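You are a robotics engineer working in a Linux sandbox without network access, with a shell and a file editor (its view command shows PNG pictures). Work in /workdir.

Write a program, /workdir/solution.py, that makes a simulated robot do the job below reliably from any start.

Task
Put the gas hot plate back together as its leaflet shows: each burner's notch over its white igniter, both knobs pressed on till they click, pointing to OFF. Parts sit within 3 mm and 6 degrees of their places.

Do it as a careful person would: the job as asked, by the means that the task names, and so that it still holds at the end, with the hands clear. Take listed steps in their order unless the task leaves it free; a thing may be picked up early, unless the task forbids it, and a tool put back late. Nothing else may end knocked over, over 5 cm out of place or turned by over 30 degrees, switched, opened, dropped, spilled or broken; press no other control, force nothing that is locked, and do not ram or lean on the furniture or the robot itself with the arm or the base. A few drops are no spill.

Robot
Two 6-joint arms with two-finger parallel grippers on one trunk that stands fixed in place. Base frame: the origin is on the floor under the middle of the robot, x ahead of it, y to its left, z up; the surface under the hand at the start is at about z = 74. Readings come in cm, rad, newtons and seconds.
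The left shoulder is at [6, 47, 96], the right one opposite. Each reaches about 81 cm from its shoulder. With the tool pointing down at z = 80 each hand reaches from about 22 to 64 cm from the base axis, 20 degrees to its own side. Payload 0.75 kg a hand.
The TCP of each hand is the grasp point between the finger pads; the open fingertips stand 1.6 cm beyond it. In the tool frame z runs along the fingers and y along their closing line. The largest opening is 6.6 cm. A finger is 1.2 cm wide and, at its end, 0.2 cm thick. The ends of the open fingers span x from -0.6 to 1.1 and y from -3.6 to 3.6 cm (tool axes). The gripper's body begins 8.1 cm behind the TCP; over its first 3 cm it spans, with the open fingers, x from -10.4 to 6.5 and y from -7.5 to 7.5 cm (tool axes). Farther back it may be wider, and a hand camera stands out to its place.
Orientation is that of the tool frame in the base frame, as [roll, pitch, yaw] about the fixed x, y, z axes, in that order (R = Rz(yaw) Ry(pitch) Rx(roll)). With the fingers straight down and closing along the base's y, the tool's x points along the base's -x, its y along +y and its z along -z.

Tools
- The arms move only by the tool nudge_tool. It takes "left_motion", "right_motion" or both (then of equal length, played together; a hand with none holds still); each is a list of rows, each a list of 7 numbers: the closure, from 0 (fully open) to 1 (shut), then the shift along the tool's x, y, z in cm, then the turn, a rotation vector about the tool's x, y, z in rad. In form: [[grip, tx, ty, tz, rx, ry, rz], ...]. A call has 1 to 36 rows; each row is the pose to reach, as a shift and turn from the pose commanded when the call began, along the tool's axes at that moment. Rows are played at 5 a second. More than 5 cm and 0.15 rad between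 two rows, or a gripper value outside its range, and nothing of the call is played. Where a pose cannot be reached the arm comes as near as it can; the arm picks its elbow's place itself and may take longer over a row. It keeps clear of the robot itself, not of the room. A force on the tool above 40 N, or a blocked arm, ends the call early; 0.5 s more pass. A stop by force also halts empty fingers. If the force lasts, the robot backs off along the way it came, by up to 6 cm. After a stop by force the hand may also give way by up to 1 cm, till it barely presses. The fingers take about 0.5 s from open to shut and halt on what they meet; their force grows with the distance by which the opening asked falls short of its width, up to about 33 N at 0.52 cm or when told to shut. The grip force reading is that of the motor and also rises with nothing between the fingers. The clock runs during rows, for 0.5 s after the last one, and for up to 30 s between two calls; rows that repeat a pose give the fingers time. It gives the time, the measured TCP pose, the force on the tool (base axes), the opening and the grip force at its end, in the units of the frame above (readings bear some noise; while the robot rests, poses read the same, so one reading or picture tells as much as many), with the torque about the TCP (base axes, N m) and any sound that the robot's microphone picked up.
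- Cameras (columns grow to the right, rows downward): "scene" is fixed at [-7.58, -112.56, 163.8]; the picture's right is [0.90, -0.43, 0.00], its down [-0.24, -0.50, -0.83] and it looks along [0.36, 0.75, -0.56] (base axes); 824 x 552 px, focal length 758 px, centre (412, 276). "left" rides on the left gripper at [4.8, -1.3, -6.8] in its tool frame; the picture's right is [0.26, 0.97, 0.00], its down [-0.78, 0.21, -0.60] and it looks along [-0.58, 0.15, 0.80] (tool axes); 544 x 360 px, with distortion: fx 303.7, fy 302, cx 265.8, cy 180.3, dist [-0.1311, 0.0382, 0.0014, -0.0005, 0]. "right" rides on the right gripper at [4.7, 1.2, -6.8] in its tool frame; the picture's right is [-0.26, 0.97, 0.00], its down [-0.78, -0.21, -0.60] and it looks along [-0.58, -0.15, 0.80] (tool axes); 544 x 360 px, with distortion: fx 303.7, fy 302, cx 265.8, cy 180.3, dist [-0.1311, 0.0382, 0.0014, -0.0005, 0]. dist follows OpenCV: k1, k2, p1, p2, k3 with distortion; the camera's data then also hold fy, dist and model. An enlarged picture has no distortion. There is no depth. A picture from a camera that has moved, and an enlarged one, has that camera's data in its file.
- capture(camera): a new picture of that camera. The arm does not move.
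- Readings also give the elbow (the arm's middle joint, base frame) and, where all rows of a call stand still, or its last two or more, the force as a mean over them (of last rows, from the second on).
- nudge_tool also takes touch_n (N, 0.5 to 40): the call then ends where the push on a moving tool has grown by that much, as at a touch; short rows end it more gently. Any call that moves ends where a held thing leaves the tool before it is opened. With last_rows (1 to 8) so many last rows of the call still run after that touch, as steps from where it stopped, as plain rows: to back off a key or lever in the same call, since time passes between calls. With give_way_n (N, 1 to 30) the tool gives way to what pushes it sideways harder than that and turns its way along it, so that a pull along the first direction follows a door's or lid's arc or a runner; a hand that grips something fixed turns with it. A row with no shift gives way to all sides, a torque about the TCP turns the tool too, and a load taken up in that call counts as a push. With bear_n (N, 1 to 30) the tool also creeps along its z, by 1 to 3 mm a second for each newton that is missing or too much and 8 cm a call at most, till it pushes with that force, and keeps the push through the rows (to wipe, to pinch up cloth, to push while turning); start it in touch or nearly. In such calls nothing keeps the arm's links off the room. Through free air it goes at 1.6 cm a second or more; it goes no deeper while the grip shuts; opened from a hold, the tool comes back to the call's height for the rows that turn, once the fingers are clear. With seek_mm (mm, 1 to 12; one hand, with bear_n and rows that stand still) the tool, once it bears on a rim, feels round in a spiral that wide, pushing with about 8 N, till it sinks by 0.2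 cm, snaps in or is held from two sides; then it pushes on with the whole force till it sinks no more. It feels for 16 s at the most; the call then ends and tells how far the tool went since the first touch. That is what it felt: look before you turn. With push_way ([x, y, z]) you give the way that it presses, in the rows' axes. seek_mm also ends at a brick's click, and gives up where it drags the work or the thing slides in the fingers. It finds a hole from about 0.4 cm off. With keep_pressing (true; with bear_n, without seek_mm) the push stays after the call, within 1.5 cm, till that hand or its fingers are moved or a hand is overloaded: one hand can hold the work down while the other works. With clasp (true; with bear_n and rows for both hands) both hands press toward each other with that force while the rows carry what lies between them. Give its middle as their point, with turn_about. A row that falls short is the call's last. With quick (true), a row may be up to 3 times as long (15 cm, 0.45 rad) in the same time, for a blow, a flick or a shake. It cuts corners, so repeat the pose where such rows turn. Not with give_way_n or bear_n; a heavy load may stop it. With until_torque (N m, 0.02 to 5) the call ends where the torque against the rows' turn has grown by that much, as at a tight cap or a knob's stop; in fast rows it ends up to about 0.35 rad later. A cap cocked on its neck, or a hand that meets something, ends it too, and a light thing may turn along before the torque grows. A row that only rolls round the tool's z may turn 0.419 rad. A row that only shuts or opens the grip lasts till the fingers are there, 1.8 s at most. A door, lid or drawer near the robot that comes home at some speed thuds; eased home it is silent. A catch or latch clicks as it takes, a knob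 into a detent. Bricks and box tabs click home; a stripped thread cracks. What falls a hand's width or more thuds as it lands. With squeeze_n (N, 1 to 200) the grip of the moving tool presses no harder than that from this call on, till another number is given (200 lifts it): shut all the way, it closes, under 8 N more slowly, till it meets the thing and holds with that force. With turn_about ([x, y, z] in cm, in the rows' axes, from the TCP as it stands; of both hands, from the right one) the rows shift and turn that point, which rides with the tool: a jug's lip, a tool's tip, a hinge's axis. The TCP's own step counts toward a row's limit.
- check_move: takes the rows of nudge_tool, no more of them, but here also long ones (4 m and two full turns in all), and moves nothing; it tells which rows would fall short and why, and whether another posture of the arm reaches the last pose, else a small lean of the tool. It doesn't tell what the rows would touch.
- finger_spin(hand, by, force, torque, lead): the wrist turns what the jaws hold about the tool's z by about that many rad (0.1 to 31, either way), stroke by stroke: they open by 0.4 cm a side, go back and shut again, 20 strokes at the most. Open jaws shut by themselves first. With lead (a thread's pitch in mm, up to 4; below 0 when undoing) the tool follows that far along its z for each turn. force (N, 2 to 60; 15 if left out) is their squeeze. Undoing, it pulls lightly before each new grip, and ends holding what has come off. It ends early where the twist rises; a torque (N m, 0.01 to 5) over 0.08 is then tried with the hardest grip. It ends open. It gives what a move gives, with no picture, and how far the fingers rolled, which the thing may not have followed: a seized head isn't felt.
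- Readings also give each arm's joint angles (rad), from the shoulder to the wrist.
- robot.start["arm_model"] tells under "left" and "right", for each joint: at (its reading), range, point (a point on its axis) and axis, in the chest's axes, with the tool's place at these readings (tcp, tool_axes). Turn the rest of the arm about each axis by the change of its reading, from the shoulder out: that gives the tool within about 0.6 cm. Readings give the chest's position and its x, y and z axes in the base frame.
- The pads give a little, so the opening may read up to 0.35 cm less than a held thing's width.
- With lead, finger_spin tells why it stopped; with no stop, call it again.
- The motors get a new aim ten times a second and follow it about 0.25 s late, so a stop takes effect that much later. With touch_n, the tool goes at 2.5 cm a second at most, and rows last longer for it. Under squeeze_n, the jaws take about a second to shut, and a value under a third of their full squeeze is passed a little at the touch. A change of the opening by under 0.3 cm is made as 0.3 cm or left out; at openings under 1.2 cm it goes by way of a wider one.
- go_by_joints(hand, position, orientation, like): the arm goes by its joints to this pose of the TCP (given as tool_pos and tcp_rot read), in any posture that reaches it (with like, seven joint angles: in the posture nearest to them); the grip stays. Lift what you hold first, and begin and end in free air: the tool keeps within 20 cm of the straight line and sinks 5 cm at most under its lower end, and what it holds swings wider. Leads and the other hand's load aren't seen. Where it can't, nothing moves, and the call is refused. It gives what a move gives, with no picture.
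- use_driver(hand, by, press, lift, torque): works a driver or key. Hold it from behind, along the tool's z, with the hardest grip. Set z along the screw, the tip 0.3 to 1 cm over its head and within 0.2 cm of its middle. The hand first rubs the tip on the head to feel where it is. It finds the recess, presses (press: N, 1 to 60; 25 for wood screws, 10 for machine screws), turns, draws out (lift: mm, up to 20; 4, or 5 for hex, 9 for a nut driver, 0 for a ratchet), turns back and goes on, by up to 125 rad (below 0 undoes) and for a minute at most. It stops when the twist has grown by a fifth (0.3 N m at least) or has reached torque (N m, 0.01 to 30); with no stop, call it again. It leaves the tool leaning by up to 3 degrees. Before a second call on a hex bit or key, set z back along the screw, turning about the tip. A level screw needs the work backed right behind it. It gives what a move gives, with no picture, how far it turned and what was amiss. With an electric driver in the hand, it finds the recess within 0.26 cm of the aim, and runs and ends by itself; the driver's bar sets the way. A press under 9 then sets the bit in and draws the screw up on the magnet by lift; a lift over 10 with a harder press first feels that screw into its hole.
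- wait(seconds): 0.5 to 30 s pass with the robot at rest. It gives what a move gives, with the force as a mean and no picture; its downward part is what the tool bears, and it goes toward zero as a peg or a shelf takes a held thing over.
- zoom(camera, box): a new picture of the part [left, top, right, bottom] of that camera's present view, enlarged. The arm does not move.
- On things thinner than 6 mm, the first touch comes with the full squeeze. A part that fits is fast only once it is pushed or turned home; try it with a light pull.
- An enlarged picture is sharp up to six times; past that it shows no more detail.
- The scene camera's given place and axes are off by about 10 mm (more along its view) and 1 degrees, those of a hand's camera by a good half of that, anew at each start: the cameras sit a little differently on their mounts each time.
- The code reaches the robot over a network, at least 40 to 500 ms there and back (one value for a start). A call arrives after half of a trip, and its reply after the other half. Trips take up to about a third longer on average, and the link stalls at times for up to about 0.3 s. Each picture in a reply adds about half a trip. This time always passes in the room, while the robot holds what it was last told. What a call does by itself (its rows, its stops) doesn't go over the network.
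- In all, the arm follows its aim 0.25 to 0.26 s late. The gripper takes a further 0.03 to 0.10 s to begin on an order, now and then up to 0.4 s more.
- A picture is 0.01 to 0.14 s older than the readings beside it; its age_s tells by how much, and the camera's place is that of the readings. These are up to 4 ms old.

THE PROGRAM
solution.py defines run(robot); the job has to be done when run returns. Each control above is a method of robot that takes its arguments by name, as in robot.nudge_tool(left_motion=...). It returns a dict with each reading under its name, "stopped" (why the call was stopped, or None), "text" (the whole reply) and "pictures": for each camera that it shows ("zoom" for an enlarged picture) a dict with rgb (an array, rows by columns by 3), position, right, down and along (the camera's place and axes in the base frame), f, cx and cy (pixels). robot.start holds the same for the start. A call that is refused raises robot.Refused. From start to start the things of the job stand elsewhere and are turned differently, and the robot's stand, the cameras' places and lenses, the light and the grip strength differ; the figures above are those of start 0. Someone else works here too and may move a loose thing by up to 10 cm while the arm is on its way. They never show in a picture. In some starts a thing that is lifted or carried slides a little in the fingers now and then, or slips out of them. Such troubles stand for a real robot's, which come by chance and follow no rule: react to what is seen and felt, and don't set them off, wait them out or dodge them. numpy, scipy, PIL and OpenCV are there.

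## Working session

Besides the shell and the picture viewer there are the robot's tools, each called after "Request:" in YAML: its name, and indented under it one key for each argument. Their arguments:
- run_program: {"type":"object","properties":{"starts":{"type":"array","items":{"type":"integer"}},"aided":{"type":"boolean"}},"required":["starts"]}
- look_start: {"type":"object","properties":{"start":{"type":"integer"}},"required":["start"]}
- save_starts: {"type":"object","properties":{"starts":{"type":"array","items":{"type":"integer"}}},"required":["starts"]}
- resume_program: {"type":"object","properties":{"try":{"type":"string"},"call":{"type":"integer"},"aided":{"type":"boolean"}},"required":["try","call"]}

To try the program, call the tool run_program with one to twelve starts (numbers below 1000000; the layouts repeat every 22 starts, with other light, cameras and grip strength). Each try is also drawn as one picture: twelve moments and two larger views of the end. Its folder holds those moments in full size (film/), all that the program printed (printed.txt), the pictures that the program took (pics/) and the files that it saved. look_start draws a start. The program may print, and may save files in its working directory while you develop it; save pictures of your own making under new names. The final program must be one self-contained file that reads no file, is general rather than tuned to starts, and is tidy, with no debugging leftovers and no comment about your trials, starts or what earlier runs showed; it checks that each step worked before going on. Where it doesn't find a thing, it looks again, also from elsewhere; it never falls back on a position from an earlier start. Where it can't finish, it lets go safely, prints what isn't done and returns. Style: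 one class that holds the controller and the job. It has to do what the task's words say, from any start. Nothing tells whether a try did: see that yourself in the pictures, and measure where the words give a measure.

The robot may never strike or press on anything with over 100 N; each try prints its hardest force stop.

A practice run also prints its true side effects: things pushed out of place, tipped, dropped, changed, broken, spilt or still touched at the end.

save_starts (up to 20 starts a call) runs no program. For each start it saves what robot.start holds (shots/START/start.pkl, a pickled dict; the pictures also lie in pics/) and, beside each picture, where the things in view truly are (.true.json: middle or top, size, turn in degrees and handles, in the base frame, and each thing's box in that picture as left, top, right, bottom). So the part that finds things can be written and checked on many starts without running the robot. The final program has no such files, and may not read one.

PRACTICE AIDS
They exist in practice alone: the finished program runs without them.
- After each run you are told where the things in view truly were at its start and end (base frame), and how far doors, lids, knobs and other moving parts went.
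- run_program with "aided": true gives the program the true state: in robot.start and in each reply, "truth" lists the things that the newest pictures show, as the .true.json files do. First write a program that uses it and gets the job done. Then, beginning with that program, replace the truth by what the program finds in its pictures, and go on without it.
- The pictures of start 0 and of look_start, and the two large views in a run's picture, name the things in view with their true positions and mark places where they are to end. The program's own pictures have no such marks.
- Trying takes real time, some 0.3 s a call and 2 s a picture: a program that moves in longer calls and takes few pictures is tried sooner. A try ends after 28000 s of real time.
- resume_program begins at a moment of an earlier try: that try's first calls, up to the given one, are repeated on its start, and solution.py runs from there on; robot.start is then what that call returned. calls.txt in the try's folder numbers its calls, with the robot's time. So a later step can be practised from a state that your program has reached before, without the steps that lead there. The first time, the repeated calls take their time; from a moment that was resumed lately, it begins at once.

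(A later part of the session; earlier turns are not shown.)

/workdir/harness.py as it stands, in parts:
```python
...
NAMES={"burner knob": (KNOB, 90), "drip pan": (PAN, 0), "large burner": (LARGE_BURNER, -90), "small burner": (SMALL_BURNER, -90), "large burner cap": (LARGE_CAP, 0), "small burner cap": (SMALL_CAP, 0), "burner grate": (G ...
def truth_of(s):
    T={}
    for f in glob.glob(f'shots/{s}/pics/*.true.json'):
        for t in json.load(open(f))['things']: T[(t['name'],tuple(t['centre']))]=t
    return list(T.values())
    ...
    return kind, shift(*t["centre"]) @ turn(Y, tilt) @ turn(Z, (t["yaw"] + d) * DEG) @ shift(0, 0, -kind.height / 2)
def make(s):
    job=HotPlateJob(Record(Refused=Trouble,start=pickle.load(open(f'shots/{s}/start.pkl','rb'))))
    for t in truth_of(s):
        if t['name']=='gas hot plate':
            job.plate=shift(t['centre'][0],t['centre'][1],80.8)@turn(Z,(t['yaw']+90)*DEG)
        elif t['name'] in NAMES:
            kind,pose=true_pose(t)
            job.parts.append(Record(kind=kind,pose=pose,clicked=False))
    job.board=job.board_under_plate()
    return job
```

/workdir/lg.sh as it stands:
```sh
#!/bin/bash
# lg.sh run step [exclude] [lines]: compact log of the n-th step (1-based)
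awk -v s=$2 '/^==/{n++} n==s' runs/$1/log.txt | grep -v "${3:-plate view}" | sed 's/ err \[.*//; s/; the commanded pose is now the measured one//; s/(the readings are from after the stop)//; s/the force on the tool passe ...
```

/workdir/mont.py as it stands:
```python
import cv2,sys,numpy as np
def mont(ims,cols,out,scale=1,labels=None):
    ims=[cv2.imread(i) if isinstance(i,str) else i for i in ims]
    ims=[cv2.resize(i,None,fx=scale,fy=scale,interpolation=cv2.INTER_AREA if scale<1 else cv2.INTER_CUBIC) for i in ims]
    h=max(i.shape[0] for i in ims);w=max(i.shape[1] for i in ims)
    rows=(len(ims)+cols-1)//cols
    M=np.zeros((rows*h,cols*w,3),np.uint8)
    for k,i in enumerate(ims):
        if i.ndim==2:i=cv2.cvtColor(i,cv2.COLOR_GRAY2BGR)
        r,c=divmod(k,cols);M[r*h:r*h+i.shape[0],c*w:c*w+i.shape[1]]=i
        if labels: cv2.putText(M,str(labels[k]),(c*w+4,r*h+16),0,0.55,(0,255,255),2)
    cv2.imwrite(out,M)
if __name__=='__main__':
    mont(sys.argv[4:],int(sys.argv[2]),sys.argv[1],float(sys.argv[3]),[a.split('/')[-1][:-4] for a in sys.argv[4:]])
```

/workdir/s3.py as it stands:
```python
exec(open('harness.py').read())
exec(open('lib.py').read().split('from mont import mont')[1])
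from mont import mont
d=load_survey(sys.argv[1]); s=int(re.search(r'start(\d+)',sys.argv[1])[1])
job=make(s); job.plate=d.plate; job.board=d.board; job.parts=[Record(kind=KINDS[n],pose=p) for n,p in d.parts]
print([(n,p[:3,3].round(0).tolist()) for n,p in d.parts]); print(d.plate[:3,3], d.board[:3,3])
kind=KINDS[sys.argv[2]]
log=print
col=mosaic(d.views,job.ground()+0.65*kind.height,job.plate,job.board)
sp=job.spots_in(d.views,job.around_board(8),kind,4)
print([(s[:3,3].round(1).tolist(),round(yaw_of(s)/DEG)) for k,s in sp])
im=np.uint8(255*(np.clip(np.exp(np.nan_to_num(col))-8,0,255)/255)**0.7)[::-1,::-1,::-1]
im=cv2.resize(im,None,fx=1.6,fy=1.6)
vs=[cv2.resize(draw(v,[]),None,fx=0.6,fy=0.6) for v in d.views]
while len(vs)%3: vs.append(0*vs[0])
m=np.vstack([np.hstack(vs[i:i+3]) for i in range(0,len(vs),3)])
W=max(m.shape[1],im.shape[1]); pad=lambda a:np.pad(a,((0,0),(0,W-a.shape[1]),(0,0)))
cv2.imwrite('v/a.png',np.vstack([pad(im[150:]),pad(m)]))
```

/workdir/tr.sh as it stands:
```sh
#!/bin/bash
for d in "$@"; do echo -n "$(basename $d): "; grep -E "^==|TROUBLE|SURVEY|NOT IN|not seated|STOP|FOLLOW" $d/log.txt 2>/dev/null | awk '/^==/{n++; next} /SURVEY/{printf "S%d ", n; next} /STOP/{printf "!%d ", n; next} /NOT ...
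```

```bash
cd /workdir; ./tr.sh runs/049_*; ./lg.sh 049_start67 2 'plate 0' | tr '|' '\n' | head -34 | cut -c1-100 | paste -sd'|'; grep "closer\|found" runs/049_start66/log.txt | awk '{$1=$1};1' | head -24 | paste -sd'|'; python s3.py runs/049_start66/survey1.pkl "drip pan"
```

```text
049_start66: S0 S0 S0 S3 S3 S3 S3 S3 S3 S4 S4 S4 S4 S4 S4 S4 S4 S4 
049_start67: S0 r1 [2 right hand could not be lined up] [2 right hand could not be lined up] [2 right hand could not be lined up] [2 right hand could not be lined up] [2 right hand could not be lined up] [2 right hand could not be lined up] [2 right hand could not be lined up] [2 right hand could not be lined up] [2 right hand could not be lined up] 
049_start68: S0 r2 r5 
049_start69: S0 r1 
049_start70: S0 S0 r1 r2 !3 [3 left arm stopped: stopped in row 7 (left] r6 !6 [6 right arm stopped: stopped in row 8 (rig] S13 
049_start71: S0 [3 drip pan is no longer where it lay] S3 !3 [3 left arm stopped: stopped in row 8 (left] 
049_start72: S0 [12 small cap is no longer where it lay] S12 
049_start73: S0 r2 r2 !2 r5 !12 [12 left arm stopped: stopped in row 6 (left] !14 [14 left arm stopped: stopped in row 2 (left] S14 
049_start74: S0 
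049_start75: S0 S0 r1 r2 r5 [14 grate is no longer where it lay] S14 
049_start84: S0 r12 
049_start87: S0 r2 !2 r5 
== knob -9.5 961.2|[fit17] knob 0.95 173 n1 [51.78 -44.55 75.14] tilt 0.9 yaw 88.2|[fit18] knob 0.99 189 n1 [51.76 -44.52 75.1 ] tilt 0.0 yaw 88.3|plan cost 0.7 right w1.2 lean 13 None [inf inf 0.7 inf]|[fit19] knob 1.00 80 n1 [51.75 -44.5 75.19] tilt 0.0 yaw 89.0|[fit20] knob 1.00 81 n1 [51.79 -44.53 75.26] tilt 0.0 yaw 89.0|settle 0 miss 0.41 h 3.07|[fit21] knob 0.92 85 n1 [51.77 -44.52 75.24] tilt 0.1 yaw 89.1|settle 1 miss 0.14 h 1.29|[fit22] knob 0.91 83 n1 [51.78 -44.5 75.25] tilt 0.1 yaw 89.1|settle 2 miss 0.33 h 1.34|[fit23] knob 0.87 82 n1 [51.79 -44.52 75.25] tilt 0.1 yaw 89.1|settle 3 miss 0.46 h 1.32|[fit24] knob 0.90 81 n1 [51.79 -44.52 75.25] tilt 0.1 yaw 89.2|settle 4 miss 0.39 h 1.33|[fit25] knob 0.92 81 n1 [51.79 -44.53 75.25] tilt 0.1 yaw 89.2|settle 5 miss 0.45 h 1.41|[fit26] knob 0.89 80 n1 [51.8 -44.49 75.24] tilt 0.1 yaw 89.2|settle 6 miss 0.50 h 1.44|[fit27] knob 0.90 84 n1 [51.77 -44.52 75.25] tilt 0.1 yaw 89.1|settle 7 miss 0.39 h 1.36|[fit28] knob 0.87 82 n1 [51.77 -44.58 75.29] tilt 0.1 yaw 89.0|settle 8 miss 0.49 h 1.43|[fit29] knob 0.90 83 n1 [51.79 -44.57 75.29] tilt 0.1 yaw 89.0|settle 9 miss 0.45 h 1.39|TROUBLE the right hand could not be lined up|[fit30] knob 0.98 176 n1 [51.83 -44.53 75.19] tilt 1.1 yaw 88.6|[fit31] knob 0.96 185 n1 [51.82 -44.53 75.2 ] tilt 0.0 yaw 89.2|plan cost 1.3 right w1.2 lean -8 None [inf inf 1.3 inf]|[fit32] knob 0.96 85 n1 [51.82 -44.59 75.24] tilt 0.0 yaw 89.0|[fit33] knob 0.97 97 n1 [51.81 -44.59 75.26] tilt 0.0 yaw 89.0|settle 0 miss 0.47 h 3.19|[fit34] knob 0.97 103 n1 [51.78 -44.62 75.25] tilt 0.0 yaw 88.9|settle 1 miss 0.27 h 1.38
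found small cap 1.00 [ 34.3 -14.4 75.3] tilt 2 yaw 0|found grate 0.99 [61.9 24.9 74.7] tilt 5 yaw -0|found grate 0.99 [ 57.9 -38.6 75.3] tilt 0 yaw -1|found drip pan 0.96 [ 40.1 -43.3 75.2] tilt 1 yaw -0|found knob 0.94 [36.6 -7.9 75.2] tilt 1 yaw -87|found large cap 0.92 [34.4 5. 75.4] tilt 1 yaw -0|found small burner 0.85 [ 35.8 -28.5 75.2] tilt 1 yaw 133|found large burner 0.74 [33.5 13.8 75.3] tilt 2 yaw -13|found knob 0.63 [32.3 -6.7 77.3] tilt 112 yaw 89|closer look drip pan [ 32.75 -10.5 75.263]|closer look drip pan [ 29.75 -15. 75.263]|closer look drip pan [36.75 43.75 75.263]|closer look drip pan [65.75 47.25 75.263]|closer look drip pan [65.25 46.5 75.263]|closer look drip pan [36.75 43.75 75.263]|closer look drip pan [72. 36.75 75.263]Traceback (most recent call last):
  File "/workdir/s3.py", line 5, in <module>
    job=make(s); job.plate=d.plate; job.board=d.board; job.parts=[Record(kind=KINDS[n],pose=p) for n,p in d.parts]
  File "<string>", line 15, in make
FileNotFoundError: [Errno 2] No such file or directory: 'shots/66/start.pkl'
```

View /workdir/v/a.png

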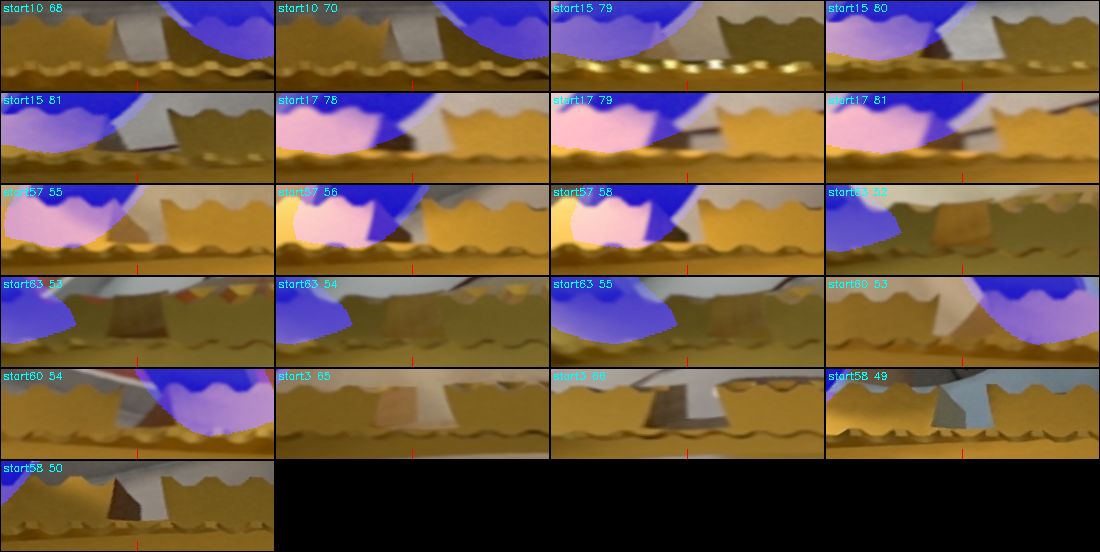

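```bash
cd /workdir; sed -i 's/^def truth_of(s):/def truth_of(s):\n    s%=22/; s/^def make(s):/def make(s):\n    s%=22/' harness.py; python s3.py runs/049_start66/survey1.pkl "drip pan" | tail -1; python - <<'E'
import cv2
im=cv2.imread('/workdir/v/a.png'); cv2.imwrite('/workdir/v/a.png',im[:860])
E
```

```text
[([40.2, -43.2, 75.3], 0), ([33.0, -10.5, 75.3], 0)]
```

View /workdir/v/a.png

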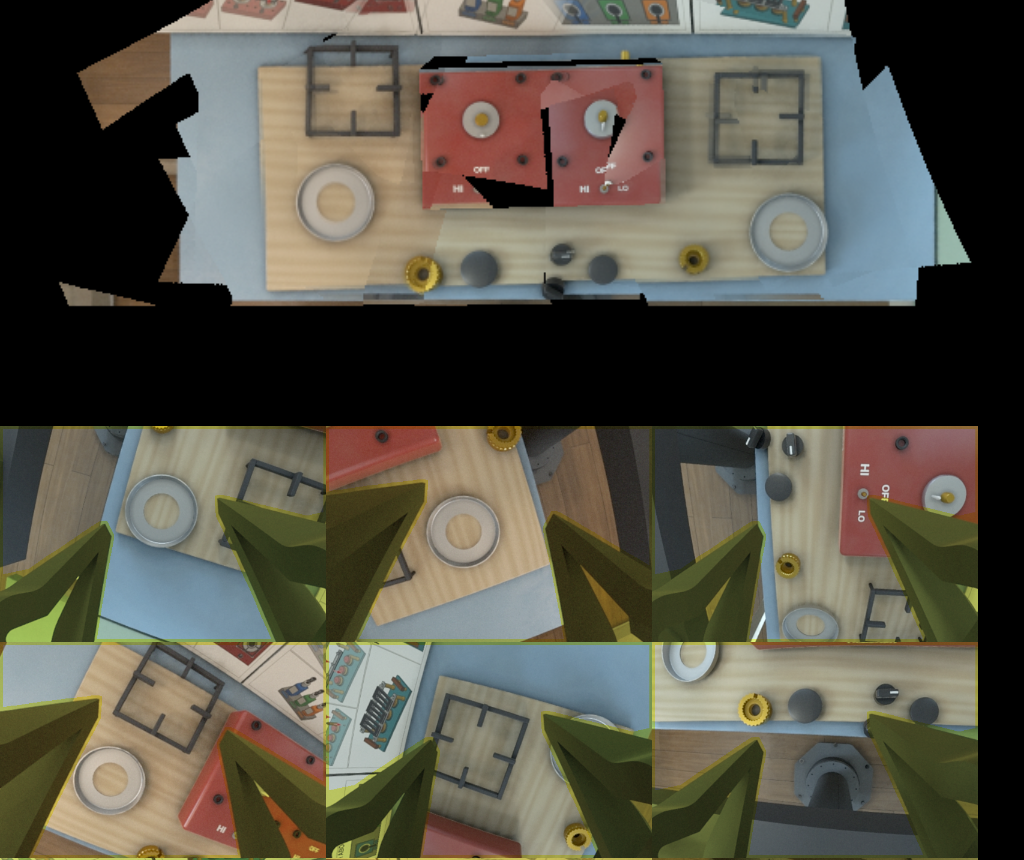

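```bash
cd /workdir; ls; wc -l src/* solution.py; cat ed.py; cat build.py
```

```text
ba.py
build.py
ch.py
clean.py
e.py
e1.py
e2.py
e3.py
e4.py
e5.py
e6.py
e7.py
e8.py
ed.py
ex1.py
f1.py
fing0.py
geo0.py
geo1.py
geo2.py
geo3.py
geo4.py
geo5.py
geo6.py
geo7.py
geo8.py
h1.py
harness.py
k1.py
k2.py
k3.py
k4.py
k5.py
k6.py
k7.py
k8.py
k9.py
kin0.py
kin1.py
lg.sh
lib.py
m1.py
m2.py
m3.py
mkres.py
models.py
mont.py
n1.py
n2.py
n3.py
n4.py
o1.txt
o2.txt
p1.py
p2.py
p3.py
p4.py
p5.py
p6.py
p7.py
parts.py
pics
r1.py
runs
s1.py
s2.py
s3.py
s4.py
shots
sl.py
slips.py
solution.py
src
src_025
src_035
src_040
src_041
src_046
src_047
src_049
start0
summ.py
t1.py
t7.py
t8.py
tr.sh
v
vis0.py
vw.py
x.py
x1.py
x2.py
x3.py
x4.py
x_common.py
x_flip.py
xlib.py
xlook.py
   175 src/a_geometry.py
   224 src/b_shapes.py
   234 src/c_vision.py
   166 src/d_maps.py
  1009 src/e_job.py
  1808 solution.py
  3616 total
def sub(path, old, new, count=1):
    s = open(path).read()
    assert s.count(old) >= 1, (path, old)
    if count == 1: assert s.count(old) == 1, (path, old, s.count(old))
    open(path, 'w').write(s.replace(old, new))
def cut(path, start, end, new):
    s = open(path).read()
    a = s.index(start); b = s.index(end, a) if end else len(s)
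    open(path, 'w').write(s[:a] + new + s[b:])
A, B, C, D, E = 'src/a_geometry.py', 'src/b_shapes.py', 'src/c_vision.py', 'src/d_maps.py', 'src/e_job.py'
"""build.py [final] -> solution.py"""
import sys,glob,re
s=''.join(open(f).read() for f in sorted(glob.glob('src/[a-e]_*.py')))
clean=''.join(l for l in s.splitlines(True) if '#DBG' not in l)
open('clean.py','w').write(clean)
open('solution.py','w').write(clean if 'final' in sys.argv else s)
for i,l in enumerate(clean.split('\n'),1):
    if len(l)>120: print(i,len(l),l.strip()[:150])
names=set(re.findall(r'def (\w+)',clean))|set(re.findall(r'\b[A-Z][A-Z_]+\b',clean))
print('once:',[n for n in names if len(re.findall(r'\b'+n+r'\b',clean))<2], len(clean.split('\n')),'lines')
compile(clean,'clean','exec')
```

```bash
cd /workdir; cat src/d_maps*
```

```text
# ---------------------------------------------------------------- maps of the table from above

CELL = 0.25
MAP_X, MAP_Y = np.meshgrid(np.arange(10, 100, CELL), np.arange(-80, 80, CELL), indexing="ij")
MAP_POINTS = np.dstack([MAP_X, MAP_Y, 0 * MAP_X])


def cells_of(points):
    return (np.clip((points[..., X] - MAP_X[0, 0]) / CELL + 0.5, 0, MAP_X.shape[0] - 1).astype(int),
            np.clip((points[..., Y] - MAP_Y[0, 0]) / CELL + 0.5, 0, MAP_Y.shape[1] - 1).astype(int))


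def distance_from(pose):
    return np.hypot(MAP_X - pose[X, 3], MAP_Y - pose[Y, 3])


def widen(heights, radius):
    size = 2 * round(radius / CELL) + 1
    return cv2.dilate(heights, cv2.getStructuringElement(cv2.MORPH_ELLIPSE, (size, size)))


def beyond_board(board, points):
    """How far points lie outside the board's edge; below zero on it."""
    return (np.abs(apply(inv(board), points)[..., :2]) - BOARD_HALF).max(-1)


def from_above(view, height, plate=None):
    """The picture laid on the map at that height, and where it shows anything that the plate doesn't hide."""
    points = np.dstack(np.broadcast_arrays(MAP_X, MAP_Y, height))
    seen = in_sight(view, points)
    if plate is not None:
        eye = (inv(plate) @ view.pose)[:3, 3]
        seen[seen] = cast(PLATE_BODY, eye, apply(inv(plate), points[seen]) - eye)[0] > 0.99
    return sample(view.image, pixels_of(view, points)), seen


def on_table(board, points):
    """Whether points lie behind the table's front edge, which runs along the board's."""
    return apply(inv(board), points)[..., X] > -BOARD_HALF[X] - TABLE_BEFORE_BOARD


def mosaic(views, height, plate, board=None):
    """Map of the logarithms of red, green and blue, each place mostly from the nearest view; nan where none shows it.

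    Given the board, what has the dark floor behind it is left out.
    """
    total, weights = np.zeros(MAP_X.shape + (3,)), np.zeros(MAP_X.shape + (1,))
    for view in views:
        colours, seen = from_above(view, height, plate)
        if board is not None:
            eye = view.pose[:3, 3]
            onward = np.broadcast_to((eye[Z] - TABLE_Z) / (eye[Z] - height), MAP_X.shape)
            seen &= on_table(board, eye + onward[..., None] * (MAP_POINTS - eye))
        weight = (seen * np.exp(-(distance_from(view.pose) / 11) ** 2))[..., None]
        total, weights = total + weight * np.log(colours + 8), weights + weight
    return total / np.where(weights > 1e-9, weights, np.nan)


def heights_of(shape, pose, radius):
    """Map of the height of a shape's upper side; zero beside it."""
    near = distance_from(pose) < radius
    eye = pose[:3, 3] + [0, 0, 1000]
    rays = np.c_[MAP_X[near], MAP_Y[near], np.full(near.sum(), pose[Z, 3])] - eye
    depth, _ = cast(shape.hull, apply(inv(pose), eye[None])[0], rays @ pose[:3, :3])
    heights = np.zeros(MAP_X.shape, np.float32)
    heights[near] = np.maximum(eye[Z] - 1000 * depth, 0)
    return heights


def best_matches(evidence, shape, material, yaws, least, area=True):
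    """Poses in the area at which the evidence for a shape's material stands out from what is beside it, best first."""
    radius = np.ceil(norm(shape.edges[:, :2], axis=1).max() + 2)
    steps = np.arange(-radius, radius + CELL / 2, CELL)
    rays = np.c_[tuple(grid(steps, steps, [-1000]))]
    known, evidence = np.float32(np.isfinite(evidence)), np.float32(np.nan_to_num(evidence))

    def mean_over(patch):
        share = cv2.filter2D(known, -1, patch / patch.sum())
        return cv2.filter2D(evidence, -1, patch / patch.sum()) / np.where(share > 0.4, share, np.nan)

    merit, best_yaw = np.zeros(MAP_X.shape), np.zeros(MAP_X.shape)
    for yaw in yaws:
        inside = cast(shape, np.array([0, 0, 1000]), rays @ turn(Z, yaw)[:3, :3])[1] == material
        inside = np.float32(inside).reshape(len(steps), -1)
        match = mean_over(inside) - mean_over(widen(inside, 1.5) - widen(inside, 0.25))
        merit, best_yaw = np.fmax(merit, match), np.where(match > merit, yaw, best_yaw)
    peaks = zip(*np.nonzero(area & (merit > least) & (merit == cv2.dilate(merit, np.ones((13, 13))))))
    return [shift(MAP_X[cell], MAP_Y[cell], 0) @ turn(Z, best_yaw[cell])
            for cell in sorted(peaks, key=lambda cell: -merit[cell])]


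def find_plate(view, top, riders=()):
    """The best fit of the plate in one view, given roughly the height of its top and the shapes that ride on it."""
    colours, seen = from_above(view, top)
    red, green, blue = np.moveaxis(colours + 1, -1, 0)
    evidence = seen * np.where((red > 1.3 * green) & (red > 1.15 * blue) & (green < 1.25 * blue), 1, -1)
    fits = [Record(score=0, count=0)]
    for spot in best_matches(evidence, PLATE_BODY, RED, DEG * np.arange(0, 180, 4), 0.05)[:3]:
        for flip, rise in zip(*grid([0, np.pi], [0, -1.5, 1.5])):
            pose = slide_onto_edges(PLATE, shift(0, 0, top + rise) @ spot @ turn(Z, flip), view, 40)
            for reaches in ((1.5, 1.2, *WIDE), WIDE)[:1 + bool(riders)]:
                others = [(shape, pose @ place) for shape, place in riders]
                fits.append(fit(PLATE, pose, [view], [3, 3, 3, 0.1, 0.1, 0.2], reaches, others))
                pose = fits[-1].pose
        if any(result.score > 0.7 and result.count > 200 for result in fits):
            break
    return max(fits, key=lambda result: result.score * result.count)


def warmth_of(colours, plate):
    """Map of how much more red than blue the colours are, counted from the wood around the plate."""
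    warmth, distance = colours[..., 0] - colours[..., 2], distance_from(plate)
    around = warmth[(distance > 20) & (distance < 32) & (np.abs(MAP_X - plate[X, 3] + 6) < 14)]
    return warmth - np.median(around[np.isfinite(around)])


def find_board(views, plate):
    """The pose of the wooden board, by its warm colour against the table's; None if it doesn't show."""
    level = plate[Z, 3] - PLATE_HEIGHT
    evidence = np.nan_to_num(np.clip(warmth_of(mosaic(views, level, plate), plate), -0.5, 0))
    spots = best_matches(evidence, BOARD, WOOD, DEG * np.arange(-8, 9, 1), 0.05, distance_from(plate) < 20)
    return shift(0, 0, level) @ spots[0] if spots else None


def likely_spots(kind, colours, plate, area):
    """Where in the area a mosaic's colours suggest a part of this kind."""
    if kind.material == STEEL:
        evidence, least = -np.minimum(np.abs(warmth_of(colours, plate) + 0.45), 0.4), 0.09
    elif kind.material == BRASS:
        evidence, least = colours[..., 1] - colours[..., 2], 0.3
    else:
        evidence, least = -colours.max(-1), 0.2 if kind is GRATE else 0.35
    yaws = DEG * np.arange(0, 90, 4) if kind is GRATE else [0]
    return best_matches(evidence, kind.shape, kind.material, yaws, least, area)


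def lying_poses(kind, spot):
    """How a part may lie at a spot: level, over an edge or fallen over; each with the score that spares trying it."""
    centre = shift(0, 0, kind.height / 2)
    over_edge = min(1.2 * BOARD_THICKNESS / kind.radius, 0.6)
    yaws = np.arange(8) * np.pi / 4 if kind is KNOB else [yaw_of(spot)]
    fallen = [1.4, 2.2] if kind is KNOB else [over_edge + 0.25] + [np.pi / 2] * (kind.material == BRASS)
    for tipping, bar in zip([0, over_edge, *fallen], [0.9, 0.8, 0.6, 0.6]):
        for way, yaw in product(np.arange(6 if tipping else 1) * np.pi / 3, yaws):
            turned = turn(Z, way) @ turn(Y, tipping) @ turn(Z, yaw - way)
            yield shift(*(spot @ centre)[:3, 3]) @ turned @ inv(centre), bar


def recognise(kind, spot, height_doubt, views, others):
    """The best fit, in any one view, of a part that lies about at a spot."""
    rim = apply(spot, ring(kind.radius, kind.height / 2, 12))
    views = sorted(views, key=lambda view: norm((view.pose - spot)[:3, 3]) - 30 * in_sight(view, rim).mean())
    views = [view for view in views[:2] if in_sight(view, rim).mean() > 0.5]
    best = Record(score=0)
    for (pose, bar), view in product(lying_poses(kind, spot), views):
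        if best.score < bar:
            doubt = [1, 1, 1, 0.3, 0.3, 0.3] if tilt_of(pose) > FALLEN else [1, 1, height_doubt, 0.1, 0.1, 0.3]
            found = fit(kind.shape, pose, [view], doubt, WIDE, others)
            if kind.material == BRASS and found.score > 0.3:
                pose = face_mark(kind, found.pose, [view])
                found = fit(kind.shape, pose, [view], [0.3, 0.3, 0.2, 0.05, 0.05, 0.1], NARROW, others)
            found.score *= min(found.count / 40, 1) * (1 - 0.05 * tilt_of(pose))
            best = max(best, found, key=lambda result: result.score)
    return best
```

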